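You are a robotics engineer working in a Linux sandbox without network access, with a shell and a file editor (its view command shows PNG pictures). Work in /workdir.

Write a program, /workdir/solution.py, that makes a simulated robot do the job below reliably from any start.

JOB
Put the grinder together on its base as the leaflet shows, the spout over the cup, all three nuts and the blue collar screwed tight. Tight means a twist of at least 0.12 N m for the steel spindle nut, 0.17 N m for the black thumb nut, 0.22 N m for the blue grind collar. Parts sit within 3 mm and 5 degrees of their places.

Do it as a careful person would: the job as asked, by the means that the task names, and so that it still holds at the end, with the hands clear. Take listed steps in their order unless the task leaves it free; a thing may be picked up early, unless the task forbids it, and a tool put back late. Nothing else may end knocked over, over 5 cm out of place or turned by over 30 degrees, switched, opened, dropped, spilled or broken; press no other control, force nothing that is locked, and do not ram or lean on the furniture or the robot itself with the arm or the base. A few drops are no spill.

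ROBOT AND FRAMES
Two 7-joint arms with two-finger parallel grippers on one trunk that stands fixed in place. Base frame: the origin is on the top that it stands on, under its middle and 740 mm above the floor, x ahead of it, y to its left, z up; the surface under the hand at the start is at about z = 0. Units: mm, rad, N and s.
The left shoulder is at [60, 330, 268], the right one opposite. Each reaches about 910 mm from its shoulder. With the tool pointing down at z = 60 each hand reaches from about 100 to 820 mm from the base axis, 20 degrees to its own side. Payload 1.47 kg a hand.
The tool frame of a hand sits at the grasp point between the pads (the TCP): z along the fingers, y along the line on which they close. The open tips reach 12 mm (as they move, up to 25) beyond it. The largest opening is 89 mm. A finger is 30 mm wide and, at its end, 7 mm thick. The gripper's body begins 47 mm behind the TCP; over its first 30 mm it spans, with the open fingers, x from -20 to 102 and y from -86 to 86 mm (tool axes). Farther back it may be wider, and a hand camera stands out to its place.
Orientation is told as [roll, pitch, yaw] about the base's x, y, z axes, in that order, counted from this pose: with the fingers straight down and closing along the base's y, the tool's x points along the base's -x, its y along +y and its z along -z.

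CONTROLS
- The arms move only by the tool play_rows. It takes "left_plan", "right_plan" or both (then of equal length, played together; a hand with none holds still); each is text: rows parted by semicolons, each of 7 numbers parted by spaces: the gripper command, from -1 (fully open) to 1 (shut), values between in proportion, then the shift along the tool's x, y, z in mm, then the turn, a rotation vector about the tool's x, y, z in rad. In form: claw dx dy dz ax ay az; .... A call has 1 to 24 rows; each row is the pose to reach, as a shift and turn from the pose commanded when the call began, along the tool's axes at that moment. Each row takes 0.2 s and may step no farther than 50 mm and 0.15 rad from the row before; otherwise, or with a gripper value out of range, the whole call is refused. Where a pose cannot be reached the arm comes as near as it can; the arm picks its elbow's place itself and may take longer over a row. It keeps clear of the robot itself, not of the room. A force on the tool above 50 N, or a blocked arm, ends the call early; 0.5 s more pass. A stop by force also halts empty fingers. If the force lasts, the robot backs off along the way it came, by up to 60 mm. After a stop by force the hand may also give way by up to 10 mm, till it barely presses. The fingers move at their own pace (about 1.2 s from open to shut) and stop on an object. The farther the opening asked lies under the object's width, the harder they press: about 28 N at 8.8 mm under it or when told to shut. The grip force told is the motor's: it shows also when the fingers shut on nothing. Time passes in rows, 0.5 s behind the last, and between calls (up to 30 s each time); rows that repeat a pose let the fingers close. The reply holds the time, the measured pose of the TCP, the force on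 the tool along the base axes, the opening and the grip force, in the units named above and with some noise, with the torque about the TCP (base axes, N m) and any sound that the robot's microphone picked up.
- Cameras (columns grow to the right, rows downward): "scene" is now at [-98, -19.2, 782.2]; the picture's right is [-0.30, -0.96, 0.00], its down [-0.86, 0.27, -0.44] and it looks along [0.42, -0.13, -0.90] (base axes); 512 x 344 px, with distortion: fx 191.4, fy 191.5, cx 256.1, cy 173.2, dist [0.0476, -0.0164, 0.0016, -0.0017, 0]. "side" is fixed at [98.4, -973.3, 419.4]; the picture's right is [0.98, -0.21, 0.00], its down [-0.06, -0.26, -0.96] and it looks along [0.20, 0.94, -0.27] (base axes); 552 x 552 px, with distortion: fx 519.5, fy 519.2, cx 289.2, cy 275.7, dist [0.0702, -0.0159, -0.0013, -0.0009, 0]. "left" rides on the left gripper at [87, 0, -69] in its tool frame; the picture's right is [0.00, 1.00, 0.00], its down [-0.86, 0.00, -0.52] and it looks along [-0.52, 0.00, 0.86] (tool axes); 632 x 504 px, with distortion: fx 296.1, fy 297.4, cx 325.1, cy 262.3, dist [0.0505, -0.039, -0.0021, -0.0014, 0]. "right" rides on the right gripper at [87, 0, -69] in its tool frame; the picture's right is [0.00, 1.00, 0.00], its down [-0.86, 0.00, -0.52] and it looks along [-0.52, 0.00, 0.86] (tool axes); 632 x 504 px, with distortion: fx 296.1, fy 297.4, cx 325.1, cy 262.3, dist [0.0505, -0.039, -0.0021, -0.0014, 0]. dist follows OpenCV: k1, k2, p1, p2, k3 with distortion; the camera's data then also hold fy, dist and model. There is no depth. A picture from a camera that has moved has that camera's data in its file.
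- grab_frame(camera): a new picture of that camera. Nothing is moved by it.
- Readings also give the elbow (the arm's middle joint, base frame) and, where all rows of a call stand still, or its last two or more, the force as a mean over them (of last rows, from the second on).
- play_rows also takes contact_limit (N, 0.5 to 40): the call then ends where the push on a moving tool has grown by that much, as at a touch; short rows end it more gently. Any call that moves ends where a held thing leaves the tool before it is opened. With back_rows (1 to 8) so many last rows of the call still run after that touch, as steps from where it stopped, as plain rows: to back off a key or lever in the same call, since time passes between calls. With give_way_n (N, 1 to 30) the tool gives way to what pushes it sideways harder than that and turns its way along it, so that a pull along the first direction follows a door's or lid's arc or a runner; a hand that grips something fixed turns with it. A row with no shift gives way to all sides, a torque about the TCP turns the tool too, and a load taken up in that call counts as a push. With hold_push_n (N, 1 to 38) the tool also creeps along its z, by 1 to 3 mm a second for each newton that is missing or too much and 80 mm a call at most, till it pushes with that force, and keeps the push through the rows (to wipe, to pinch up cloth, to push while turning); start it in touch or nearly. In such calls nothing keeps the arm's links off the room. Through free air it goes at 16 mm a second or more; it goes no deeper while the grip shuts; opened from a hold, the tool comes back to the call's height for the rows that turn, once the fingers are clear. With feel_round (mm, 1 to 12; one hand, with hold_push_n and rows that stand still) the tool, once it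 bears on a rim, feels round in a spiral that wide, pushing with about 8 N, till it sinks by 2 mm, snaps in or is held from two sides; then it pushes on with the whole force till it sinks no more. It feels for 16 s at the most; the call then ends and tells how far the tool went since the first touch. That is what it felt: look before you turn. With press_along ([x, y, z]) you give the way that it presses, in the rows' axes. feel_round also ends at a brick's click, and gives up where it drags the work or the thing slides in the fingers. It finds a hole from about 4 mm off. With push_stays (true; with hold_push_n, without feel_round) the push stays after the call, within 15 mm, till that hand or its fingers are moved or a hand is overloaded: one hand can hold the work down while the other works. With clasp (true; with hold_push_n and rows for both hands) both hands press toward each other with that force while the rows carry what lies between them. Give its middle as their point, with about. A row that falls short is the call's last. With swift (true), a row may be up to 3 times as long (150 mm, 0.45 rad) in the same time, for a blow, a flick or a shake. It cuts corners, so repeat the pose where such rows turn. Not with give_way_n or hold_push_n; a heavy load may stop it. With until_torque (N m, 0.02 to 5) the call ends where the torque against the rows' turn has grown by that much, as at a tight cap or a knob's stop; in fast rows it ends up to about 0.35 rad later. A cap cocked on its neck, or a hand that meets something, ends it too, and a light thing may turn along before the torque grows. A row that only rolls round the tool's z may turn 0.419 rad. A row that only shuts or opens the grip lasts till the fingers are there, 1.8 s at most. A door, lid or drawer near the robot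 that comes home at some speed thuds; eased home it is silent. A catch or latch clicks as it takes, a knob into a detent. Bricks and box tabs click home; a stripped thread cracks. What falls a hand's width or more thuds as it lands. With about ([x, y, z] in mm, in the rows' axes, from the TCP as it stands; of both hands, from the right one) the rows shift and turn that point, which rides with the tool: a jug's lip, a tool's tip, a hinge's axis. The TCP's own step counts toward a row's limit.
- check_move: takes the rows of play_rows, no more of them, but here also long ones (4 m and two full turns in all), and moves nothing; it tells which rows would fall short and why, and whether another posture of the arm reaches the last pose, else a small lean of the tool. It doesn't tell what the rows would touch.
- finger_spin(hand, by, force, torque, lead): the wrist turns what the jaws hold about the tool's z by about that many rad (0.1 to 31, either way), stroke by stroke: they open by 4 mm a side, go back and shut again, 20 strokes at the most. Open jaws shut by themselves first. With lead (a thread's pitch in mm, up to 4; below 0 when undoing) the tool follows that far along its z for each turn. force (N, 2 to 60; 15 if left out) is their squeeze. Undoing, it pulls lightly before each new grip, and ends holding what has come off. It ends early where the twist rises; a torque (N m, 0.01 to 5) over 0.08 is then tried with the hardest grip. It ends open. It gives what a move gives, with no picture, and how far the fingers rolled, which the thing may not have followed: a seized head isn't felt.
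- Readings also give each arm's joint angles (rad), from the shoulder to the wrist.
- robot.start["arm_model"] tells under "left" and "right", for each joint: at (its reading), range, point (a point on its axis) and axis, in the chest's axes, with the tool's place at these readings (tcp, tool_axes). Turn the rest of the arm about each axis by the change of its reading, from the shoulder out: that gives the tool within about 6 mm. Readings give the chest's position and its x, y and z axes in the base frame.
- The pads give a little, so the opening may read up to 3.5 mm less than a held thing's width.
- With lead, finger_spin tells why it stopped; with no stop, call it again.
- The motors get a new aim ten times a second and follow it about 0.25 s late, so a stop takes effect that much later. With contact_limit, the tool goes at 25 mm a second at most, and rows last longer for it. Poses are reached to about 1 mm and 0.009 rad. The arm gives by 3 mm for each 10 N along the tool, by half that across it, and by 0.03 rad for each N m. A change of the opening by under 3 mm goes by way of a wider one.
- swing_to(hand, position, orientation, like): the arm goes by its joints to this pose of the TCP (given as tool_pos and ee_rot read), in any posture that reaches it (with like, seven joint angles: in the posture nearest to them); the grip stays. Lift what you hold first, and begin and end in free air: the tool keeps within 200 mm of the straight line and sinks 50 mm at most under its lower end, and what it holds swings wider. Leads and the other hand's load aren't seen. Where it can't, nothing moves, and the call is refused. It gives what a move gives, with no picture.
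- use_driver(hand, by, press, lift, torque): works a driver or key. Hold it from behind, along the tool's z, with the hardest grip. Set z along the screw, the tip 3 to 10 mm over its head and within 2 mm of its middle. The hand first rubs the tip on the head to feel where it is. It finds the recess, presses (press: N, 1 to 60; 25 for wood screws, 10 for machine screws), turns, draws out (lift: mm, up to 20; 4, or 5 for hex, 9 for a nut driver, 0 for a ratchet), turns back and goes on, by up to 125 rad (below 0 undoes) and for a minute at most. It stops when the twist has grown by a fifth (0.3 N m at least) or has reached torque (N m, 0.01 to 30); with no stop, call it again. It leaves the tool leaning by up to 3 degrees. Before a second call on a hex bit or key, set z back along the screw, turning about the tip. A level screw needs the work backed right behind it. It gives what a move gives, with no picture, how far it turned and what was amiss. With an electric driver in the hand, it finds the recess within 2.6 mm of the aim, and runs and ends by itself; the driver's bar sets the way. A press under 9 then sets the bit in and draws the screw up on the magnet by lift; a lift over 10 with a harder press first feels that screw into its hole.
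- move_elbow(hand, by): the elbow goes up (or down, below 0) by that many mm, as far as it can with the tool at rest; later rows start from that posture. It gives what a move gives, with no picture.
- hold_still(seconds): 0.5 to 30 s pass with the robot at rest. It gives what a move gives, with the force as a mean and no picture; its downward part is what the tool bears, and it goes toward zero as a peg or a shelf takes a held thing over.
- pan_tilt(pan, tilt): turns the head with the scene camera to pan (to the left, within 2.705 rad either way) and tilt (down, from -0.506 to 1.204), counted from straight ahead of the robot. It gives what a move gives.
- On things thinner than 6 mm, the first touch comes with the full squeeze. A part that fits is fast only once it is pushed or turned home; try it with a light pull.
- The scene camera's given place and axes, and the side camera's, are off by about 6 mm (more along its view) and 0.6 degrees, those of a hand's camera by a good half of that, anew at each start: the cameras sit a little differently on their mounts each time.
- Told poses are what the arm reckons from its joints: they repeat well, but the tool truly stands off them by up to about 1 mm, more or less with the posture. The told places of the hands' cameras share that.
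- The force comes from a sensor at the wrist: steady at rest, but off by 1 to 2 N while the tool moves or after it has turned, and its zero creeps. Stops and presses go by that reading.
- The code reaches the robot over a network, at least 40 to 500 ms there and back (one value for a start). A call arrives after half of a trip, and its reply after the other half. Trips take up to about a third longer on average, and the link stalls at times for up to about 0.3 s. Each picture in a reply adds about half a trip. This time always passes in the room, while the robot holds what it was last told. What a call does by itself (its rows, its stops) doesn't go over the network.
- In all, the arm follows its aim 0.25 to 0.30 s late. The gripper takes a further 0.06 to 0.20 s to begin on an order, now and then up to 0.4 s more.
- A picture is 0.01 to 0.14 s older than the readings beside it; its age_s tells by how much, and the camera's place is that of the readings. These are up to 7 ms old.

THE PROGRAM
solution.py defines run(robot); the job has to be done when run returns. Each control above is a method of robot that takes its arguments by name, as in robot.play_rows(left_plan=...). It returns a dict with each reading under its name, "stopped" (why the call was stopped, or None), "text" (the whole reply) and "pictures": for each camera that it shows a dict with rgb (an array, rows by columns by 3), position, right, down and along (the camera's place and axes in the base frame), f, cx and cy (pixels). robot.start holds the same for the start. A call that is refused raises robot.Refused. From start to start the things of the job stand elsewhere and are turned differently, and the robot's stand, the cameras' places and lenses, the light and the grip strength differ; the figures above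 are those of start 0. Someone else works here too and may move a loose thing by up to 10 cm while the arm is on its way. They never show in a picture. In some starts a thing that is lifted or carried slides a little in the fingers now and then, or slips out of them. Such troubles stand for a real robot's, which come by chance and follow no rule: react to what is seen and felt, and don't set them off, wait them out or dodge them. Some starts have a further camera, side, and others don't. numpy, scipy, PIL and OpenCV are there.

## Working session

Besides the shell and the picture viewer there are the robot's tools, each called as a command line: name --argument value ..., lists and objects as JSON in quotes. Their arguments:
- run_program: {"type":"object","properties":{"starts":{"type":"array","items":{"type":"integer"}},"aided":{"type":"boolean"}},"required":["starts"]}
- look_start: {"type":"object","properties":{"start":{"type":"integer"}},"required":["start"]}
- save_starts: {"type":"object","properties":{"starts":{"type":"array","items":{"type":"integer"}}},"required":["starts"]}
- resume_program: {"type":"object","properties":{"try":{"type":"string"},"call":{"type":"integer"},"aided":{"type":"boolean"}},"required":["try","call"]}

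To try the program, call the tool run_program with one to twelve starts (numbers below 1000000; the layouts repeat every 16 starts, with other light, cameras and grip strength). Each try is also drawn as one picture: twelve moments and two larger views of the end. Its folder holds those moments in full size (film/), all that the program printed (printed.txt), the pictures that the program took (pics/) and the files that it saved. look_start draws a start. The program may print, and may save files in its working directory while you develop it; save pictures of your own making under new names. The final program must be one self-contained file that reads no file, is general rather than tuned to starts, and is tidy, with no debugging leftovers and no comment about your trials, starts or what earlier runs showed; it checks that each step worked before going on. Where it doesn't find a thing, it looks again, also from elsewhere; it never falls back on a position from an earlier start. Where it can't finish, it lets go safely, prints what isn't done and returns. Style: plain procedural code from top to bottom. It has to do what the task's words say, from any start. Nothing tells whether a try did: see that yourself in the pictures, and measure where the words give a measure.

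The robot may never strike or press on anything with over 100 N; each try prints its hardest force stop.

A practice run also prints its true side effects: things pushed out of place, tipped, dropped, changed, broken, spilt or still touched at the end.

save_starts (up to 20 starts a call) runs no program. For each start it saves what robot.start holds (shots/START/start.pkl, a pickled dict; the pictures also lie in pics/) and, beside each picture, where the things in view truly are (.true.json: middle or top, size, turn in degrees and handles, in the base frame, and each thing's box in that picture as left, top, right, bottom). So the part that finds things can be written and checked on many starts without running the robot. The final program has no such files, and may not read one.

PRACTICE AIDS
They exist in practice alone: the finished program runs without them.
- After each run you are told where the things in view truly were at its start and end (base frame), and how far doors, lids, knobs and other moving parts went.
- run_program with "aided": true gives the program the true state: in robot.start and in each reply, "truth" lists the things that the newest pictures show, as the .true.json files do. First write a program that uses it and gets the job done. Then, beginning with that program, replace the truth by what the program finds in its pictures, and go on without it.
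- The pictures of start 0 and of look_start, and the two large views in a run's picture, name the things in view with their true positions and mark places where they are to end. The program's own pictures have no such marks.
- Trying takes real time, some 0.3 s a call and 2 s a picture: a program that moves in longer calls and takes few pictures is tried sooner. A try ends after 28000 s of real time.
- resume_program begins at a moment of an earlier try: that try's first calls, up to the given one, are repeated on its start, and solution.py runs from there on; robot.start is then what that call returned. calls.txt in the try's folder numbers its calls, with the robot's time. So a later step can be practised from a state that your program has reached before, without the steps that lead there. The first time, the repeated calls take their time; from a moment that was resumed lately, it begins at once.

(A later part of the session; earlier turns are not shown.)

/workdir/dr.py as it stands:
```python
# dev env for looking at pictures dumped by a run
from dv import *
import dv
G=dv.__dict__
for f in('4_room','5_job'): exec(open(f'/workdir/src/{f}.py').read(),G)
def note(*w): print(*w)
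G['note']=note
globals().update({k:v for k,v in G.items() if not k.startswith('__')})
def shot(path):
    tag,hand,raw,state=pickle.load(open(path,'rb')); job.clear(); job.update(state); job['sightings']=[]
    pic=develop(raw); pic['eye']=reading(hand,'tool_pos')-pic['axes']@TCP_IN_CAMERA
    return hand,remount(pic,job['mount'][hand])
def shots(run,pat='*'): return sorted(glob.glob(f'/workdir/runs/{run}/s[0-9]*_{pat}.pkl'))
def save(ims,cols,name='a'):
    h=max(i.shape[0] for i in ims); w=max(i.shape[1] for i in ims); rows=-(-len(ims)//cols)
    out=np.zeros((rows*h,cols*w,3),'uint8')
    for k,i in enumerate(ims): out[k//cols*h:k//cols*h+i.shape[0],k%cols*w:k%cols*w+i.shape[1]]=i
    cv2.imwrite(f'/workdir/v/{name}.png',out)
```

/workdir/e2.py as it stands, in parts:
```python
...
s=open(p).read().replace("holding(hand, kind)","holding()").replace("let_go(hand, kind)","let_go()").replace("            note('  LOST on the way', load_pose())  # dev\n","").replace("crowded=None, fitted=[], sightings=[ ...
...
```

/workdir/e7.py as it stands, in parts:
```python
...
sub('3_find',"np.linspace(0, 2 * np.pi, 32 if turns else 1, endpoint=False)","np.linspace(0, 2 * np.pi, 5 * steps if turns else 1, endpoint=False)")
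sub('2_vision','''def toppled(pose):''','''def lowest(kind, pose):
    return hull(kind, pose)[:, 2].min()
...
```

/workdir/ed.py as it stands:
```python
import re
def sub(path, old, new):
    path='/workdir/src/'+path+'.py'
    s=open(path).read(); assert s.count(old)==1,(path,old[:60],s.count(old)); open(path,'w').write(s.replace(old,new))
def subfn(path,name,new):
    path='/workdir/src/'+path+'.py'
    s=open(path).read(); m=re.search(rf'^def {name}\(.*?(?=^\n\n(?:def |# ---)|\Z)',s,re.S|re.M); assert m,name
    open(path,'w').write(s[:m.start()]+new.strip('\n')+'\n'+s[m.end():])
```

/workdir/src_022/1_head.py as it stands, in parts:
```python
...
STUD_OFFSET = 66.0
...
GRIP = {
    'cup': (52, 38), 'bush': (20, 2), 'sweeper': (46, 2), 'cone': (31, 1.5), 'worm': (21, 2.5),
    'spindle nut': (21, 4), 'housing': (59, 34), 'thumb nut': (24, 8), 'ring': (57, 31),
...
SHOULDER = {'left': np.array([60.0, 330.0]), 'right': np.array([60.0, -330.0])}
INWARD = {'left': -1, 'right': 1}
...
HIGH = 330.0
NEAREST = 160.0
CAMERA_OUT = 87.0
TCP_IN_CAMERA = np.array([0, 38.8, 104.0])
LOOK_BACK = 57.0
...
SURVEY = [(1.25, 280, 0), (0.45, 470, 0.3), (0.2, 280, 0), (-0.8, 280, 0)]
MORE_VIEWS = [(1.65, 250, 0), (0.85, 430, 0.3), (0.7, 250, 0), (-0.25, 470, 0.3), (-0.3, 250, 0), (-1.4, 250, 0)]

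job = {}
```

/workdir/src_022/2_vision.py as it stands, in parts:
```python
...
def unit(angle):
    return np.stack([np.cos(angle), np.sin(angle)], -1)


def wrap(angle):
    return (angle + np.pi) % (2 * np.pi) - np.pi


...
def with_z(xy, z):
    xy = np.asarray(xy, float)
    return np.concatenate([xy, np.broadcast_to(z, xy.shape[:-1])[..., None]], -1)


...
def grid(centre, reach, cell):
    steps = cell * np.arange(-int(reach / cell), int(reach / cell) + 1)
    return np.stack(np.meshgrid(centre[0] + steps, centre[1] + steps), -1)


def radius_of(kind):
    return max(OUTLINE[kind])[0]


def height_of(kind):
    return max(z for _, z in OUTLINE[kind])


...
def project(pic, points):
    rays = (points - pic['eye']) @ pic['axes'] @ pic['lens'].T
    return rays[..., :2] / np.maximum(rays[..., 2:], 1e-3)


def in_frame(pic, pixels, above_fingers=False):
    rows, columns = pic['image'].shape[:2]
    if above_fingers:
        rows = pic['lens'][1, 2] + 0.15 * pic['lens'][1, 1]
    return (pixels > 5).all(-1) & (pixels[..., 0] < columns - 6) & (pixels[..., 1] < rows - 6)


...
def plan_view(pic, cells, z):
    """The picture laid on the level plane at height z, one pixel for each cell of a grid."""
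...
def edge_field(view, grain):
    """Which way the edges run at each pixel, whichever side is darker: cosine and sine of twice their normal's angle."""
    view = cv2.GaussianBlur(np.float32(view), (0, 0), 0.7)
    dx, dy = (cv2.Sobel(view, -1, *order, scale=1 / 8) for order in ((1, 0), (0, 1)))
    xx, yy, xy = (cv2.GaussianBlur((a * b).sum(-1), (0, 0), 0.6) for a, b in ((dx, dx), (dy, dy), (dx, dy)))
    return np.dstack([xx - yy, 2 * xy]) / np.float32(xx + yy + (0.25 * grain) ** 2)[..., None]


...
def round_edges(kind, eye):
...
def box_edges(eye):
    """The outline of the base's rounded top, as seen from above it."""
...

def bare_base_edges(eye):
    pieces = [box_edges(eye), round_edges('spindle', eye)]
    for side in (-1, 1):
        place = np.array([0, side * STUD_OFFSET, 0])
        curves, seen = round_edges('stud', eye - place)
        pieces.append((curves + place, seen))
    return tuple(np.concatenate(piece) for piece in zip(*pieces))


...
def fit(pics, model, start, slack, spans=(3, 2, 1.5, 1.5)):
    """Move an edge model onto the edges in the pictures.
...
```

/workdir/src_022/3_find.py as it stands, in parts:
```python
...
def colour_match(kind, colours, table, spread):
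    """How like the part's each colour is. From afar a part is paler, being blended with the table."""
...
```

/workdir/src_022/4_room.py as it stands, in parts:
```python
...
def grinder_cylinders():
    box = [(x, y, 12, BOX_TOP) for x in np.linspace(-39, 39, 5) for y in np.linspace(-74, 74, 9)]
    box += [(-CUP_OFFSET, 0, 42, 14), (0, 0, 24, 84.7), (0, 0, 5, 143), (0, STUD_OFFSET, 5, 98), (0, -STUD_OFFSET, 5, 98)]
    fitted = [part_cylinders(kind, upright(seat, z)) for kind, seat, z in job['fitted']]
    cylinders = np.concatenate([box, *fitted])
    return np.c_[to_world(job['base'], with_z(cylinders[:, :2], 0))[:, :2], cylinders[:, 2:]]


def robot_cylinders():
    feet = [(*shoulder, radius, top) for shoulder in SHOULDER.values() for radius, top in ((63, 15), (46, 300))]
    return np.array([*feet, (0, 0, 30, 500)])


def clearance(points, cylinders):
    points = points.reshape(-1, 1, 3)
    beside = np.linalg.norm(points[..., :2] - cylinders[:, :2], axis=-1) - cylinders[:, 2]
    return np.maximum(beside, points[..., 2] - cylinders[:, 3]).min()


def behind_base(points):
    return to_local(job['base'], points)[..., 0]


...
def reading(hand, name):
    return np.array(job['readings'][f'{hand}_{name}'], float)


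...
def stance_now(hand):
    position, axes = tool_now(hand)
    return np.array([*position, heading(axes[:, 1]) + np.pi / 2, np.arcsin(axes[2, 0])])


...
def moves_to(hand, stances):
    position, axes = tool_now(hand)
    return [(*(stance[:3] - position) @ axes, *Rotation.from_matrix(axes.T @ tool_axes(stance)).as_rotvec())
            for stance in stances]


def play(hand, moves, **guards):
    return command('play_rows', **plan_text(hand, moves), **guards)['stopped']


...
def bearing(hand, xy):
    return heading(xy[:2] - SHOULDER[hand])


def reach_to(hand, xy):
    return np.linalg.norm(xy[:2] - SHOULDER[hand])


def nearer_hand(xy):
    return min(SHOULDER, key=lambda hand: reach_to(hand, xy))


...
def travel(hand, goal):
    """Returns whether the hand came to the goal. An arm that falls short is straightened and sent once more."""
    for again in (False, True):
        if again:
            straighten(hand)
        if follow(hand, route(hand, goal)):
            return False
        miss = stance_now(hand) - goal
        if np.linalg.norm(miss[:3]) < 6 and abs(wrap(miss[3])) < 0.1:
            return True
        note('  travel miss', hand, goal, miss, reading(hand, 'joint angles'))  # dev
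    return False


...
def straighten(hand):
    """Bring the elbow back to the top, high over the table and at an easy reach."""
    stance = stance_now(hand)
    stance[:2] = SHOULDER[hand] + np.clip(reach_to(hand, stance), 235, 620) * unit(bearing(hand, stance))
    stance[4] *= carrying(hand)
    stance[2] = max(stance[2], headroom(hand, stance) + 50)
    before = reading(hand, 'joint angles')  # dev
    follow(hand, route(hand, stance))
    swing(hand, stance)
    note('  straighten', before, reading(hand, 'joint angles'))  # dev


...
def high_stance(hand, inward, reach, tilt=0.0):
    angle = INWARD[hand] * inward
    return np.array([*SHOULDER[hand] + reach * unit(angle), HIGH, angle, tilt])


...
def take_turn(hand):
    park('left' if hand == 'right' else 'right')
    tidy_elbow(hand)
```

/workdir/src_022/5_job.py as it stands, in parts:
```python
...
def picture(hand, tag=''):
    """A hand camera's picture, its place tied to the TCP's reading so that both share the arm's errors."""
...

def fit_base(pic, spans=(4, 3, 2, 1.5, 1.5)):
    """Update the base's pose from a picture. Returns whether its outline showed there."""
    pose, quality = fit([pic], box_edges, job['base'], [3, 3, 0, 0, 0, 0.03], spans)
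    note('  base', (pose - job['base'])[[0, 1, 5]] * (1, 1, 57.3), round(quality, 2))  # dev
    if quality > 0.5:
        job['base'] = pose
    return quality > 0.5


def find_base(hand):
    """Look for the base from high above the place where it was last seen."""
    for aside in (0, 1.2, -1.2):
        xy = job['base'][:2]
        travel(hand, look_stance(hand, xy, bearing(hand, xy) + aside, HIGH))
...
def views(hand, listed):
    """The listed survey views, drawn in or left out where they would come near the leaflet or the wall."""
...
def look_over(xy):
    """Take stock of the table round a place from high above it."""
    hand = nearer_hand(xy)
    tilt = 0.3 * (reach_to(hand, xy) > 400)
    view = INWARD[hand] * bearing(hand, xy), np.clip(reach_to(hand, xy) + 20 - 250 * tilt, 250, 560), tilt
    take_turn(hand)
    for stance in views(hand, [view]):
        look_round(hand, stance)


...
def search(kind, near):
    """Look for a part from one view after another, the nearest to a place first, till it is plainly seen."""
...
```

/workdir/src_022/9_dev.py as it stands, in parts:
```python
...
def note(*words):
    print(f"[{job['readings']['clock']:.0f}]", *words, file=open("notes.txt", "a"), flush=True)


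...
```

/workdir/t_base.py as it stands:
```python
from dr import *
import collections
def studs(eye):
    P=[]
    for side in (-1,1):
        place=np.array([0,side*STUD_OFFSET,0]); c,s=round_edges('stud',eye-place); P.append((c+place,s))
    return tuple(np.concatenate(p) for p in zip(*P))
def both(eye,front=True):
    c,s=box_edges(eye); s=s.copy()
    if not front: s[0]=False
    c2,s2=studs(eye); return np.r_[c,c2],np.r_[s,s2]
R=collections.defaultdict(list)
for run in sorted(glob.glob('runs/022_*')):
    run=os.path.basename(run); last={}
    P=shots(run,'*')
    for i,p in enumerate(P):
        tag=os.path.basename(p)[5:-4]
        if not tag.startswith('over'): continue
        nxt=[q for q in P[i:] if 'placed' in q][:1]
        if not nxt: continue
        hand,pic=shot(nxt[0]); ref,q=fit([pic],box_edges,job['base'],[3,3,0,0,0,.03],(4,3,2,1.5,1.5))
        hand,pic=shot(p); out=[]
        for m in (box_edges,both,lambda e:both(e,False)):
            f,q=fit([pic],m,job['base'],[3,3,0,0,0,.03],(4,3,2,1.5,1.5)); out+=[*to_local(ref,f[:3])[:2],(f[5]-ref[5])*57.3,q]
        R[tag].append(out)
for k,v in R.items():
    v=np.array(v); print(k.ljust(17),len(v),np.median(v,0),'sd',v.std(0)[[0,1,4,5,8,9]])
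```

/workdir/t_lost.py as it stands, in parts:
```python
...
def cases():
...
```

```bash
cd /workdir; python3 - <<'E'
import glob,re,collections,numpy as np
np.set_printoptions(precision=1,suppress=True,linewidth=200)
R=collections.defaultdict(list)
for f in sorted(glob.glob('runs/022_*/notes.txt')):
    kind=None; low=shut=None
    for l in open(f):
        if 'STEP' in l: kind=l.split('STEP')[1].strip()
        m=re.search(r'low \[.*?\] dz (\S+) shift \[(.*?)\] (\S+)',l)
        if m: low=[float(x) for x in m[2].split()][:2]+[float(m[3])]; dz=float(m[1])
        m=re.search(r'shut \S+ \[.*?\] shift \[(.*?)\] \S+ (\S+)',l)
        if m: shut=[float(x) for x in m[1].split()][:2]+[float(m[2])]
        m=re.search(r'insert 0 \[(.*?)\]',l)
        if m and low and shut: R[kind].append(low+shut+[float(x) for x in m[1].split()]+[dz]); low=None
for k,v in R.items():
    v=np.array(v); print(k); print('   low x',v[:,0],'q',np.round(np.median(v[:,2]),2)); print('  shut x',v[:,3],'q',np.round(np.median(v[:,5]),2)); print('   ins z',v[:,8])
E
```

```text
cup
   low x [-0.1 -0.7 -0.6 -0.5 -0.3 -0.3 -0.4 -0.8 -0.3 -0.2  0.3 -0.6] q 0.8
  shut x [-0.2 -0.7 -0.7 -0.5 -0.3 -0.5 -0.2 -0.8 -0.4 -0.   0.2 -0.7] q 0.74
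   ins z [-0.2 -0.1  0.2  0.7  0.3 -0.  -0.2  4.1  0.1  4.2  0.5  0.5]
bush
   low x [-0.6 -0.3  0.2 -0.1  0.2  0.3 -0.1  0.1 -0.9 -0.2 -0.1  0.6] q 0.49
  shut x [-0.6 -0.4  0.  -0.3  0.2 -0.7 -0.4  0.1 -1.  -0.1 -1.   0.3] q 0.52
   ins z [-0.1  0.2 -0.1  0.1 45.2 45.7 45.1 -0.1  0.1 -0.2 -0.4  0.3]
sweeper
   low x [ 0.1 -0.2 -0.5  0.   0.   0.2  0.1  0.2 -0.   0.3 -0.3] q 0.62
  shut x [ 0.1 -0.3 -0.5 -0.4  0.3 -0.2 -0.1  0.1  0.   0.2 -0.3] q 0.61
   ins z [ 5.1  0.2  0.  -0.3  0.2 -0.3 -0.2 -0.1 -0.3 -0.1 -0. ]
cone
   low x [-0.2 -0.3 -0.4 -0.3 -0.6  0.1 -0.1 -0.6 -0.3  0.1  0.1] q 0.46
  shut x [-0.3 -0.6 -0.5 -0.2 -0.6  0.  -0.2 -0.7 -0.3  0.1  0.1] q 0.45
   ins z [-0.   0.2 -0.1  0.  -0.1 -0.  -0.3 -0.3 -0.2 -0.2 27.7]
worm
   low x [ 0.3  0.2 -0.2  0.   0.1 -0.3  0.5 -0.3  0.4  0.4  0.2] q 0.49
  shut x [ 0.6  0.  -0.3 -0.1 -0.2 -0.2  0.4 -0.2  0.3  0.7  0. ] q 0.52
   ins z [-0.5 -0.2  0.5 -0.2 -0.3  9.9  0.1  9.5 -0.2 -0.  -0.3]
spindle nut
   low x [ 0.7 -0.3  0.   0.3 -0.   0.5  0.8 -0.1  0.4  0.1  0.3] q 0.48
  shut x [ 0.6 -0.2 -0.2  0.3 -0.2  0.4  0.6 -0.1  0.2  0.4  0.4] q 0.59
   ins z [-0.2  0.1 -0.1  0.2 -0.2 -0.6  2.8 -0.2  3.   0.3  0.1]
housing
   low x [-1.3 -1.4 -1.3 -0.6 -1.4 -1.  -0.9 -1.3 -0.4 -1.3 -0.6 -0.6 -0.3] q 0.5
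  shut x [-1.3 -0.1 -1.4 -0.8 -1.3 -1.  -0.9 -0.7 -0.5 -1.4 -0.6 -0.9 -0.4] q 0.47
   ins z [ 0.1 20.4 20.9 21.1 21.3 20.8 20.9 21.3 20.4  0.1 21.1 -0.1 21.3]
thumb nut
   low x [ 0.6 -0.3 -0.2  0.2  1.1  0.9  0.  -0.  -0.1  1.5  0.5  0.7 -0.6 -0.2 -0.4 -0.2  0.3 -0.   0.  -0.   0.2  0.2] q 0.56
  shut x [ 0.3 -0.5 -0.   0.1 -0.   0.7  0.1 -0.2 -0.5  0.4 -0.2  0.3  0.  -0.3  0.5 -0.4 -0.  -0.4 -0.3 -0.1  0.   0.4] q 0.6
   ins z [-0.2 -0.4 -0.2 -0.1  5.1  5.2 -0.6  4.2  5.3 -0.1 -0.3 -0.6 -0.7  5.5 -0.2  4.3  5.1 -0.6 -0.2 -0.3 -0.2 -0.2]
ring
   low x [ 0.1 -0.3 -0.1  0.4  0.1  0.1 -0.1 -0.4  0.1 -0.3] q 0.62
  shut x [ 0.1 -0.3 -0.2  0.4  0.1  0.1 -0.  -0.4  0.1 -0.2] q 0.6
   ins z [-0.3 -0.1 -0.  -0.2  0.   0.2  0.   0.   0.1  0.9]
collar
   low x [ 0.9  0.1 -0.5  0.3 -0.2  0.3  0.  -0.1  0.4 -0.1] q 0.45
  shut x [ 0.7  0.  -0.3  0.6  0.1  0.2  0.2 -0.1  0.6 -0.1] q 0.46
   ins z [-0.2 -0.3 -0.5 -0.8 -0.6 -0.8 -0.6 -0.6 -0.2 -0.4]
seal
   low x [ 0.1 -0.   0.2 -0.  -0.5  0.2 -0.8 -0.4  0.1 -0.8] q 0.66
  shut x [-0.   0.3  0.1 -0.1 -0.5  0.3 -1.  -0.5  0.  -0.9] q 0.62
   ins z [-0.1  4.9 -0.2 -0.2  0.2 -0.4  0.2 -0.3  5.3  0.1]
hopper
   low x [ 0.3 -0.5 -0.2  0.  -2.3  0.1 -0.1 -0.9 -2.1  0.4  0.3] q 0.46
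  shut x [ 0.5 -0.5  0.1  0.2 -2.4  0.1 -0.1 -1.  -2.2  0.4  0.3] q 0.45
   ins z [ 0.   0.   0.1 -0.1 -0.1 -0.1 -0.2 -0.2 12.1  0.1  0.7]
guard
   low x [ 0.2  0.1 -0.   0.1 -0.1 -0.2  0.1 -0.1 -0.2  0.2] q 0.55
  shut x [ 0.1  0.2  0.1  0.3 -0.3  0.   0.  -0.1 -0.2  0.1] q 0.5
   ins z [-0.1  0.3 -0.2 -0.3 -0.1 -0.3 -0.  -0.4 -0.1 -0.1]
lid
   low x [ 0.2 -0.3 -0.5 -0.  -0.3 -0.  -0.1  0.2 -0.2 -0.3] q 0.56
  shut x [ 0.1 -0.5 -0.6  0.  -0.3  0.  -0.2  0.1 -0.3 -0.3] q 0.46
   ins z [ 0.2  0.  -0.1  0.2 -0.   0.5  0.2  0.2  0.1  0.1]
```

```bash
cd /workdir; cat > e23.py <<'E'
from ed import *
# 1. sweeper grip
sub('1_head',"'sweeper': (46, 2)","'sweeper': (46, 0.8)")
sub('1_head',"MORE_VIEWS = [(1.65, 250, 0)","MORE_VIEWS = [(1.45, 230, 0)")
# 4. studded box
subfn('2_vision','bare_base_edges','''
def joined(*pieces):
    return tuple(np.concatenate(piece) for piece in zip(*pieces))


def studded_box_edges(eye):
    pieces = [box_edges(eye)]
    for side in (-1, 1):
        place = np.array([0, side * STUD_OFFSET, 0])
        curves, seen = round_edges('stud', eye - place)
        pieces.append((curves + place, seen))
    return joined(*pieces)


def bare_base_edges(eye):
    return joined(studded_box_edges(eye), round_edges('spindle', eye))
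''')
subfn('5_job','fit_base','''
def fit_base(pic, spans=(4, 3, 2, 1.5, 1.5)):
    """Update the base's pose from a picture. Returns whether its outline showed there.

    A housing in the fingers hides one edge of the box, so the studs are used as well.
    """
    edges = studded_box_edges if job['load'] and job['load']['kind'] == 'housing' else box_edges
    pose, quality = fit([pic], edges, job['base'], [3, 3, 0, 0, 0, 0.03], spans)
    note('  base', (pose - job['base'])[[0, 1, 5]] * (1, 1, 57.3), round(quality, 2))  # dev
    if quality > 0.5:
        job['base'] = pose
    return quality > 0.5
''')
# 3. moving
subfn('4_room','follow','''
def come_to(hand, stance, within):
    miss = stance_now(hand) - stance
    return np.linalg.norm(miss[:3]) < within and abs(wrap(miss[3])) < within / 60


def follow(hand, stances, step=42, **guards):
    """Go through the stances in straight lines, as far as the arm can. Returns why it was stopped, if it was."""
    while True:
        corners = np.array([stance_now(hand), *stances])
        corners[:, 3] = np.unwrap(corners[:, 3])
        path = []
        for start, end in zip(corners, corners[1:]):
            rows = max(np.linalg.norm((end - start)[:3]) / step, np.linalg.norm((end - start)[3:]) / 0.13)
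            path += list(np.linspace(start, end, int(rows) + 2)[1:])
        piece, stances = path[:23], path[23:]
        stopped = play(hand, moves_to(hand, piece + piece[-1:]), **guards)
        if stopped or not stances or not come_to(hand, piece[-1], 30):
            return stopped
''')
sub('4_room','''        miss = stance_now(hand) - goal
        if np.linalg.norm(miss[:3]) < 6 and abs(wrap(miss[3])) < 0.1:
            return True
        note('  travel miss', hand, goal, miss, reading(hand, 'joint angles'))  # dev
''','''        if come_to(hand, goal, 6):
            return True
        note('  travel miss', hand, goal, stance_now(hand) - goal, reading(hand, 'joint angles'))  # dev
''')
sub('4_room','''    """Bring the elbow back to the top, high over the table and at an easy reach."""
    stance = stance_now(hand)
    stance[:2] = SHOULDER[hand] + np.clip(reach_to(hand, stance), 235, 620) * unit(bearing(hand, stance))
''','''    """Bring the elbow back to the top, high over the table, at an easy reach and away from the trunk."""
    stance = stance_now(hand)
    inward = min(INWARD[hand] * bearing(hand, stance), FARTHEST_IN)
    stance[:2] = high_stance(hand, inward, np.clip(reach_to(hand, stance), 235, 620))[:2]
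''')
sub('1_head',"NEAREST = 160.0\n","NEAREST = 160.0\nFARTHEST_IN = 1.3\n")
sub('5_job','''    view = INWARD[hand] * bearing(hand, xy), np.clip(reach_to(hand, xy) + 20 - 250 * tilt, 250, 560), tilt
    take_turn(hand)
    for stance in views(hand, [view]):
''','''    inward = min(INWARD[hand] * bearing(hand, xy), FARTHEST_IN)
    take_turn(hand)
    for stance in views(hand, [(inward, np.clip(reach_to(hand, xy) + 20 - 250 * tilt, 250, 560), tilt)]):
''')
E
python3 e23.py; python3 t_base.py 2>&1 | grep -i hous; grep -n "slid" runs/022_*/notes.txt | awk '{print $(NF-4), $(NF-3), $(NF-1), $NF}' | sort -k2 -n | head -30
```

```text
over_housing      15 [ 0.28  0.16 -0.08  0.66  0.27  0.19 -0.09  0.73  0.26  0.16 -0.08  0.88] sd [1.79 0.22 0.19 0.22 0.19 0.22]
7.5 0.04 0.04 57.1
18.75 0.06 0.04 56.9
4.5 0.07 0.04 57.1
-0.5 0.15 0.09 58.9
-0.75 0.16 0.11 58.9
-2.0 0.16 0.06 58.0
-0.25 0.17 0.07 58.0
-0.75 0.17 0.09 58.9
-2.0 0.18 0.08 57.1
-0.5 0.2 0.06 56.9
-0.25 0.21 0.05 57.5
-0.25 0.22 0.09 57.5
-0.75 0.22 0.07 57.1
0.0 0.22 0.06 56.9
-0.25 0.23 0.1 57.5
0.0 0.23 0.07 57.5
0.0 0.24 0.04 56.9
2.25 0.24 0.15 40.8
-0.25 0.25 0.06 57.2
0.0 0.25 0.08 57.6
-0.25 0.26 0.05 57.2
0.0 0.26 0.05 57.6
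0.0 0.26 0.06 58.1
0.0 0.26 0.07 57.1
0.75 0.26 0.09 58.9
2.5 0.26 0.18 40.8
-0.25 0.27 0.07 57.1
-0.25 0.27 0.08 58.1
0.0 0.27 0.1 58.9
1.25 0.27 0.16 58.9
```

```bash
cd /workdir; grep -n -B7 -A4 -E "slid \S+ 0\.0[0-9] " runs/022_*/notes.txt | cut -c1-200 | head -70
```

```text
runs/022_start45/notes.txt-227-[1155]   stop play_rows stopped in row 3 (right hand): the force on the tool changed by as much as was asked; the commanded pose now lies on the row's line, as far along
runs/022_start45/notes.txt-228-[1155]   insert 0 [-0.37  0.19 12.05] [-0.3 -0.1 -0.4]
runs/022_start45/notes.txt-229-[1155]   slid -0.75 0.22 next 0.07 57.1
runs/022_start45/notes.txt-230-[1157]   stop play_rows stopped in row 2 (right hand): the force on the tool changed by as much as was asked; the commanded pose now lies on the row's line, as far along
runs/022_start45/notes.txt-231-[1157]   insert 1 [-0.07  0.39 11.85] [-0.4 -0.3  0.4]
runs/022_start45/notes.txt-232-[1157]   slid -2.0 0.18 next 0.08 57.1
runs/022_start45/notes.txt-233-[1175]   insert 2 [ 0.    0.   10.96] [ 0.4 -0.1  9.3]
runs/022_start45/notes.txt:234:[1175]   slid 18.75 0.06 next 0.04 56.9
runs/022_start45/notes.txt-235-[1176]   stop play_rows stopped in row 3 (right hand): the force on the tool changed by as much as was asked; the commanded pose now lies on the row's line, as far along
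runs/022_start45/notes.txt-236-[1176]   insert 3 [-2.29  0.06 10.65] [-0.2  0.  -0.5]
runs/022_start45/notes.txt:237:[1176]   slid 4.5 0.07 next 0.04 57.1
runs/022_start45/notes.txt-238-[1178]   base [ 0.03  0.44 -0.08] 0.72
runs/022_start45/notes.txt:239:[1178]   slid 7.5 0.04 next 0.04 57.1
runs/022_start45/notes.txt-240-[1178]   SLID
runs/022_start45/notes.txt-241-[1187]   stop play_rows stopped in row 15 (right hand): the force on the tool changed by as much as was asked; the commanded pose now lies on the row's line, as far alon
runs/022_start45/notes.txt-242-[1187]   set down [ 479.4  -100.66   68.9    -0.7     0.  ] [-1.    0.16 -0.3  -0.01 -0.  ] 57.1
runs/022_start45/notes.txt-243-[1192]   straighten [-0.23  0.37  0.74  2.19 -0.38  0.71  1.48] [ 0.48  0.12  0.02  2.13 -0.    0.9   1.21]
```

```bash
cd /workdir; cat > t_lost2.py <<'E'
from t_lost import *
def spots2(pic,kind,centre,reach,floor,mode):
    cells, z = grid(centre, reach, 1.5), floor + height_of(kind) / 2
    framed = in_frame(pic, project(pic, with_z(cells, z)), True)
    view = plan_view(pic, cells, z)
    field = edge_field(view, 3 * pic['grain'])*framed[...,None]
    colour = colour_match(kind, cv2.GaussianBlur(view, (0, 0), 1), np.percentile(pic['image'], 65, axis=(0, 1)), 0.2)*framed
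    blur=lambda c,k=.5: cv2.GaussianBlur(np.float32(c), (0, 0), k * radius_of(kind))
    edges=blur(np.linalg.norm(field,axis=-1))
    if mode==1: edges=edges-np.linalg.norm(blur(field),axis=-1)
    if mode==2: edges=blur(np.linalg.norm(field,axis=-1),.65)-np.linalg.norm(blur(field,.65),axis=-1)
    score = edges * blur(colour)
    peaks = (score == maximum_filter(score, 9)) & (score > 0.002)
    o=np.argsort(-score[peaks])
    return cells[peaks][o],score[peaks][o]
for path,pic,kind,t,c,others in cases():
    if c[2]>78 or t['tilt']<20: continue
    centre=pic['eye'][:2] + 0.4 * pic['eye'][2] * pic['axes'][:2, 2]
    others=others.copy(); others[:,3]=others[:,2]*1.6
    known=np.r_[others,grinder_cylinders(),robot_cylinders()]; out=[]
    for mode in (0,1,2):
        S,sc=spots2(pic,kind,centre,440,0,mode)
        ok=[clearance(np.linspace(with_z(s,height_of(kind)/2),pic['eye'],60),known)>3 and behind_base(with_z(s,0))<205 and s[0]>0 and reach_to(nearer_hand(s),s)<750 for s in S]
        S,sc=S[ok],sc[ok]
        d=np.linalg.norm(np.array(S).reshape(-1,2)-c[:2],axis=1); k=np.flatnonzero(d<radius_of(kind)+3)
        f=np.flatnonzero(d>2*radius_of(kind)+10)
        out.append(((int(k[0]),round(d[k[0]]),round(float(sc[k[0]]),3)) if len(k) else None, round(float(sc[f[0]]),3) if len(f) else 0))
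    print(path[9:-11].ljust(14),kind.ljust(12),t['tilt'],round(np.linalg.norm(c-pic['eye'])),c.round(),round(behind_base(c)),out)
E
python3 t_lost2.py
```

```text
Traceback (most recent call last):
  File "/workdir/t_lost2.py", line 28, in <module>
    print(path[9:-11].ljust(14),kind.ljust(12),t['tilt'],round(np.linalg.norm(c-pic['eye'])),c.round(),round(behind_base(c)),out)
                                                                                                       ~~~~~^^^^^^^^^^^^^^^^
TypeError: type numpy.ndarray doesn't define __round__ method
```

```bash
cd /workdir; sed -i 's/round(behind_base(c))/round(float(behind_base(c)))/' t_lost2.py; python3 t_lost2.py
```

```text
start1/s022    cup          90 464 [128. 104.  26.] -223 [((0, 7, 0.543), 0.077), ((0, 20, 0.257), 0.063), ((0, 15, 0.241), 0.048)]
start1/s023    cup          90 446 [128. 104.  26.] -223 [((0, 9, 0.525), 0.153), ((0, 20, 0.237), 0.068), ((0, 14, 0.221), 0.058)]
start1/s054    worm         90 411 [ 319. -291.   11.] -30 [((0, 3, 0.478), 0.076), ((0, 4, 0.258), 0.034), ((0, 3, 0.289), 0.036)]
start1/s055    worm         90 442 [ 319. -291.   11.] -30 [((0, 5, 0.492), 0.072), ((0, 1, 0.357), 0.047), ((0, 1, 0.339), 0.052)]
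start1/s098    ring         180 408 [ 257. -219.   19.] -92 [((0, 19, 0.503), 0.457), ((0, 3, 0.485), 0.319), ((0, 23, 0.443), 0.354)]
start1/s099    ring         180 445 [ 257. -219.   19.] -92 [((0, 9, 0.442), 0.44), ((0, 8, 0.432), 0.304), ((0, 5, 0.374), 0.315)]
start10/s025   cup          90 383 [379. 345.  26.] 28 [((0, 1, 0.634), 0.072), ((0, 28, 0.295), 0.143), ((0, 21, 0.275), 0.121)]
start10/s026   cup          90 384 [379. 345.  26.] 28 [((0, 2, 0.638), 0.076), ((0, 28, 0.34), 0.157), ((0, 22, 0.304), 0.043)]
start10/s136   hopper       69 394 [475. -92.  29.] 125 [((0, 30, 0.712), 0.594), (None, 0.546), (None, 0.523)]
start10/s137   hopper       69 408 [475. -92.  29.] 125 [((0, 26, 0.713), 0.598), ((0, 30, 0.657), 0.516), (None, 0.519)]
start10/s145   guard        95 380 [240.  19.  24.] -110 [(None, 0.035), (None, 0.019), (None, 0.019)]
start10/s146   guard        95 407 [240.  19.  24.] -110 [(None, 0.027), (None, 0.022), (None, 0.02)]
start10/s151   lid          180 398 [ 352. -132.   13.] 2 [((0, 25, 0.5), 0.323), ((0, 28, 0.49), 0.209), ((0, 13, 0.467), 0.259)]
start10/s152   lid          180 424 [ 352. -132.   13.] 2 [((0, 27, 0.468), 0.286), ((0, 29, 0.444), 0.272), ((0, 9, 0.436), 0.253)]
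start12/s028   bush         180 420 [381. -71.   4.] 81 [((0, 3, 0.401), 0.042), ((0, 3, 0.373), 0.017), ((0, 3, 0.341), 0.018)]
start12/s029   bush         180 407 [381. -71.   4.] 81 [((0, 4, 0.414), 0.026), ((0, 4, 0.404), 0.02), ((0, 4, 0.365), 0.036)]
start12/s034   sweeper      29 393 [202. -10.  15.] -98 [((0, 11, 0.598), 0.511), ((0, 14, 0.459), 0.417), ((0, 10, 0.416), 0.363)]
start12/s035   sweeper      29 410 [202. -10.  15.] -98 [((0, 11, 0.541), 0.51), ((0, 10, 0.426), 0.349), ((0, 11, 0.375), 0.365)]
start12/s040   cone         119 410 [401. -31.  14.] 101 [(None, 0.702), ((2, 14, 0.395), 0.59), ((5, 9, 0.337), 0.514)]
start12/s041   cone         119 393 [401. -31.  14.] 101 [(None, 0.618), ((2, 6, 0.43), 0.593), ((3, 6, 0.373), 0.505)]
start12/s046   worm         45 406 [ 261. -195.   11.] -38 [((0, 4, 0.448), 0.064), ((0, 1, 0.371), 0.038), ((0, 1, 0.347), 0.049)]
start12/s047   worm         45 440 [ 261. -195.   11.] -38 [((0, 7, 0.438), 0.064), ((0, 3, 0.344), 0.046), ((0, 5, 0.338), 0.047)]
start12/s085   collar       180 404 [ 275. -190.   16.] -24 [(None, 0.021), ((0, 19, 0.209), 0.015), (None, 0.015)]
start12/s086   collar       180 438 [ 275. -190.   16.] -24 [((0, 15, 0.236), 0.02), ((0, 19, 0.232), 0.017), (None, 0.015)]
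start12/s102   hopper       90 394 [ 317. -243.   29.] 18 [((0, 5, 0.52), 0.426), (None, 0.343), (None, 0.318)]
start12/s103   hopper       90 414 [ 317. -243.   29.] 18 [((0, 5, 0.5), 0.474), ((4, 17, 0.284), 0.363), (None, 0.333)]
start13/s022   cup          90 381 [212.   8.  26.] -138 [((0, 3, 0.603), 0.071), ((0, 23, 0.297), 0.035), ((0, 15, 0.286), 0.042)]
start13/s023   cup          90 390 [212.   8.  26.] -138 [((0, 4, 0.591), 0.126), ((0, 26, 0.323), 0.058), ((0, 21, 0.308), 0.058)]
start13/s068   thumb nut    90 410 [387.  50.  12.] 37 [((0, 3, 0.537), 0.467), ((0, 9, 0.471), 0.393), ((0, 7, 0.416), 0.329)]
start13/s069   thumb nut    90 414 [387.  50.  12.] 37 [((0, 3, 0.552), 0.495), ((0, 10, 0.455), 0.323), ((0, 3, 0.416), 0.314)]
start13/s083   ring         82 390 [117. -28.  26.] -233 [((0, 7, 0.483), 0.421), ((0, 13, 0.437), 0.267), ((0, 15, 0.435), 0.202)]
start13/s084   ring         82 449 [117. -28.  26.] -233 [((0, 8, 0.62), 0.442), ((0, 7, 0.54), 0.355), ((0, 7, 0.561), 0.358)]
start13/s095   seal         22 389 [267. -81.  24.] -83 [(None, 0.009), (None, 0.004), (None, 0.004)]
start13/s096   seal         22 398 [267. -81.  24.] -83 [(None, 0.013), (None, 0.015), (None, 0.008)]
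start13/s104   hopper       91 470 [ 446. -167.   29.] 96 [((2, 5, 0.593), 0.62), (None, 0.574), (None, 0.502)]
start13/s105   hopper       91 373 [ 446. -167.   29.] 96 [((0, 7, 0.622), 0.588), (None, 0.557), (None, 0.476)]
start14/s067   cone         119 384 [ 541. -170.   14.] 191 [(None, 0.621), ((3, 12, 0.388), 0.601), ((4, 12, 0.335), 0.518)]
start14/s091   housing      130 395 [371. -55.  30.] 21 [(None, 0.479), (None, 0.496), (None, 0.446)]
start14/s092   housing      130 391 [371. -55.  30.] 21 [(None, 0.494), (None, 0.42), (None, 0.365)]
start14/s103   thumb nut    180 420 [406. -64.   8.] 56 [(None, 0.509), (None, 0.366), (None, 0.36)]
start14/s104   thumb nut    180 418 [406. -64.   8.] 56 [(None, 0.509), (None, 0.333), (None, 0.329)]
start14/s109   ring         180 408 [236. -26.  19.] -114 [((0, 20, 0.527), 0.457), ((0, 11, 0.489), 0.386), ((0, 15, 0.438), 0.217)]
start14/s110   ring         180 419 [236. -26.  19.] -114 [((0, 22, 0.478), 0.393), ((0, 12, 0.455), 0.261), ((0, 15, 0.419), 0.279)]
start14/s115   collar       180 386 [ 336. -384.   16.] -14 [((0, 6, 0.275), 0.052), ((0, 14, 0.251), 0.042), ((0, 6, 0.233), 0.03)]
start14/s116   collar       180 431 [ 336. -384.   16.] -14 [((0, 7, 0.301), 0.04), ((0, 6, 0.282), 0.044), ((0, 6, 0.265), 0.027)]
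start14/s127   hopper       180 429 [ 434. -381.   34.] 84 [(None, 0.466), ((0, 18, 0.582), 0.336), ((0, 22, 0.553), 0.359)]
start14/s128   hopper       180 383 [ 434. -381.   34.] 84 [(None, 0.526), (None, 0.466), (None, 0.48)]
start2/s021    cup          90 406 [496. 433.  26.] -105 [((0, 2, 0.543), 0.061), ((0, 24, 0.353), 0.051), ((0, 17, 0.306), 0.053)]
start2/s022    cup          90 399 [496. 433.  26.] -105 [((0, 2, 0.5), 0.097), ((0, 27, 0.29), 0.087), ((0, 18, 0.274), 0.077)]
start2/s057    spindle nut  180 422 [355.  48.   7.] 68 [((0, 7, 0.784), 0.732), ((0, 2, 0.754), 0.379), ((0, 3, 0.717), 0.366)]
start2/s058    spindle nut  180 402 [355.  48.   7.] 68 [((0, 8, 0.758), 0.667), ((0, 3, 0.733), 0.52), ((0, 5, 0.702), 0.56)]
start2/s083    ring         82 408 [311. 403.  27.] -215 [((0, 6, 0.561), 0.38), ((0, 15, 0.546), 0.365), ((0, 18, 0.493), 0.358)]
start2/s084    ring         82 460 [311. 403.  27.] -215 [((0, 7, 0.506), 0.362), ((0, 27, 0.43), 0.33), ((0, 19, 0.411), 0.329)]
start2/s101    hopper       69 378 [274. -11.  29.] 52 [((3, 12, 0.418), 0.541), ((3, 16, 0.253), 0.419), (None, 0.348)]
start2/s102    hopper       69 384 [274. -11.  29.] 52 [((0, 9, 0.551), 0.496), ((4, 24, 0.305), 0.447), ((5, 30, 0.281), 0.36)]
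start2/s107    guard        133 457 [739. 369.  12.] 112 [((0, 5, 0.255), 0.017), ((0, 2, 0.186), 0.022), ((0, 1, 0.171), 0.02)]
start3/s049    worm         180 399 [386.  70.   6.] 37 [((0, 1, 0.516), 0.066), ((0, 1, 0.503), 0.039), ((0, 1, 0.464), 0.039)]
start3/s050    worm         180 398 [386.  70.   6.] 37 [((0, 1, 0.515), 0.111), ((0, 1, 0.495), 0.072), ((0, 1, 0.462), 0.064)]
start3/s061    housing      76 410 [440. 240.  56.] 90 [((2, 7, 0.486), 0.545), ((0, 15, 0.475), 0.363), ((0, 11, 0.478), 0.35)]
start3/s062    housing      76 347 [440. 240.  56.] 90 [(None, 0.45), ((3, 21, 0.398), 0.439), ((2, 21, 0.397), 0.367)]
start3/s141    guard        133 426 [285. 303.  12.] -66 [((0, 7, 0.269), 0.043), ((0, 2, 0.214), 0.019), ((0, 3, 0.212), 0.018)]
start3/s142    guard        133 426 [285. 303.  12.] -66 [((0, 7, 0.192), 0.021), ((0, 6, 0.148), 0.018), ((0, 4, 0.136), 0.018)]
start4/s061    worm         90 419 [ 472. -231.   11.] 20 [((0, 1, 0.336), 0.064), ((0, 4, 0.234), 0.048), ((0, 2, 0.202), 0.046)]
start4/s081    thumb nut    80 401 [ 250. -105.   23.] -49 [(None, 0.5), (None, 0.326), (None, 0.345)]
start4/s082    thumb nut    80 403 [ 250. -105.   23.] -49 [(None, 0.471), (None, 0.34), (None, 0.298)]
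start4/s087    thumb nut    77 379 [ 250. -105.   22.] -49 [(None, 0.56), (None, 0.501), (None, 0.481)]
start4/s088    thumb nut    77 408 [ 250. -105.   22.] -49 [(None, 0.434), (None, 0.296), (None, 0.264)]
start4/s093    ring         82 560 [188. 256.  27.] 160 [(None, 0.149), (None, 0.237), (None, 0.075)]
start5/s052    worm         180 405 [260.  -2.   6.] -89 [((0, 1, 0.527), 0.065), ((0, 2, 0.503), 0.043), ((0, 1, 0.468), 0.041)]
start5/s053    worm         180 402 [260.  -2.   6.] -89 [((0, 0, 0.538), 0.068), ((0, 1, 0.512), 0.036), ((0, 0, 0.487), 0.035)]
start5/s089    ring         180 383 [282.  24.  19.] -67 [((0, 17, 0.529), 0.448), ((0, 22, 0.521), 0.262), (None, 0.233)]
start5/s090    ring         180 395 [282.  24.  19.] -67 [((1, 20, 0.533), 0.539), ((0, 16, 0.527), 0.41), ((0, 20, 0.475), 0.397)]
start5/s096    collar       180 390 [ 414. -240.   16.] 65 [((0, 7, 0.257), 0.02), ((0, 9, 0.252), 0.095), ((0, 4, 0.232), 0.017)]
start5/s097    collar       180 413 [ 414. -240.   16.] 65 [((0, 2, 0.255), 0.043), ((0, 6, 0.248), 0.029), ((0, 1, 0.237), 0.037)]
start5/s131    hopper       69 400 [ 486. -104.   29.] 137 [((5, 18, 0.474), 0.55), ((2, 17, 0.318), 0.408), (None, 0.397)]
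start5/s132    hopper       69 398 [ 486. -104.   29.] 137 [((4, 26, 0.481), 0.567), ((4, 15, 0.302), 0.339), (None, 0.378)]
start6/s031    bush         180 415 [ 382. -331.    4.] 33 [((0, 0, 0.483), 0.043), ((0, 0, 0.467), 0.022), ((0, 0, 0.426), 0.022)]
start6/s032    bush         180 436 [ 382. -331.    4.] 33 [((0, 1, 0.472), 0.037), ((0, 2, 0.464), 0.018), ((0, 1, 0.426), 0.02)]
start6/s045    sweeper      180 460 [ 524. -181.    5.] 175 [((0, 9, 0.524), 0.417), ((2, 14, 0.479), 0.537), ((1, 3, 0.47), 0.496)]
start6/s046    sweeper      180 405 [ 524. -181.    5.] 175 [((1, 13, 0.533), 0.576), ((1, 4, 0.479), 0.479), ((0, 7, 0.461), 0.413)]
start6/s051    cone         180 410 [ 329. -301.    9.] -20 [((0, 9, 0.712), 0.614), ((0, 5, 0.698), 0.485), ((0, 9, 0.66), 0.513)]
start6/s052    cone         180 438 [ 329. -301.    9.] -20 [((0, 6, 0.708), 0.677), ((0, 6, 0.7), 0.596), ((0, 12, 0.647), 0.539)]
start6/s086    spindle nut  180 431 [ 526. -274.    7.] 177 [((5, 8, 0.712), 0.75), ((0, 6, 0.683), 0.592), ((1, 8, 0.643), 0.592)]
start6/s087    spindle nut  180 427 [ 526. -274.    7.] 177 [(None, 0.764), ((0, 5, 0.675), 0.606), (None, 0.61)]
start6/s098    thumb nut    90 412 [421.   8.  12.] 72 [((0, 11, 0.603), 0.453), ((1, 9, 0.344), 0.432), ((3, 6, 0.324), 0.421)]
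start6/s099    thumb nut    90 416 [421.   8.  12.] 72 [(None, 0.612), ((1, 2, 0.479), 0.471), ((2, 1, 0.454), 0.482)]
start6/s104    thumb nut    90 429 [ 276. -114.   21.] -73 [(None, 0.683), (None, 0.523), (None, 0.514)]
start6/s105    thumb nut    90 406 [ 276. -114.   21.] -73 [(None, 0.671), (None, 0.538), (None, 0.534)]
```

```bash
cd /workdir; cat > t_lost3.py <<'E'
from t_lost import *
import sys
exec(open('t_lost2.py').read().split('for path,pic')[0].split('\n',1)[1])
ims=[]
for path,pic,kind,t,c,others in cases():
    if path[9:-11] not in sys.argv[1:]: continue
    centre=pic['eye'][:2] + 0.4 * pic['eye'][2] * pic['axes'][:2, 2]
    others=others.copy(); others[:,3]=others[:,2]*1.6
    known=np.r_[others,grinder_cylinders(),robot_cylinders()]; out=[]
    S,sc=spots2(pic,kind,centre,440,0,1)
    ok=[clearance(np.linspace(with_z(s,height_of(kind)/2),pic['eye'],60),known)>3 and behind_base(with_z(s,0))<205 and s[0]>0 and reach_to(nearer_hand(s),s)<750 for s in S]
    S,sc=S[ok],sc[ok]
    im=pic['image'][...,::-1].copy()
    for k,(s,v) in enumerate(zip(S[:6],sc)):
        u=project(pic,with_z(s,height_of(kind)/2)).astype(int); cv2.circle(im,tuple(map(int,u)),3,(0,0,255),-1); cv2.putText(im,f'{k}:{v:.2f}',(int(u[0])+4,int(u[1])),0,.4,(0,0,255))
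    u=project(pic,c).astype(int); cv2.circle(im,tuple(map(int,u)),22,(0,255,0),1); cv2.putText(im,kind,(2,12),0,.5,(0,255,255))
    ims.append(im[:340])
save(ims,2)
E
python3 t_lost3.py start12/s040 start5/s131 start6/s087 start14/s091 start6/s104 start13/s104
```

```text
(no output)
```

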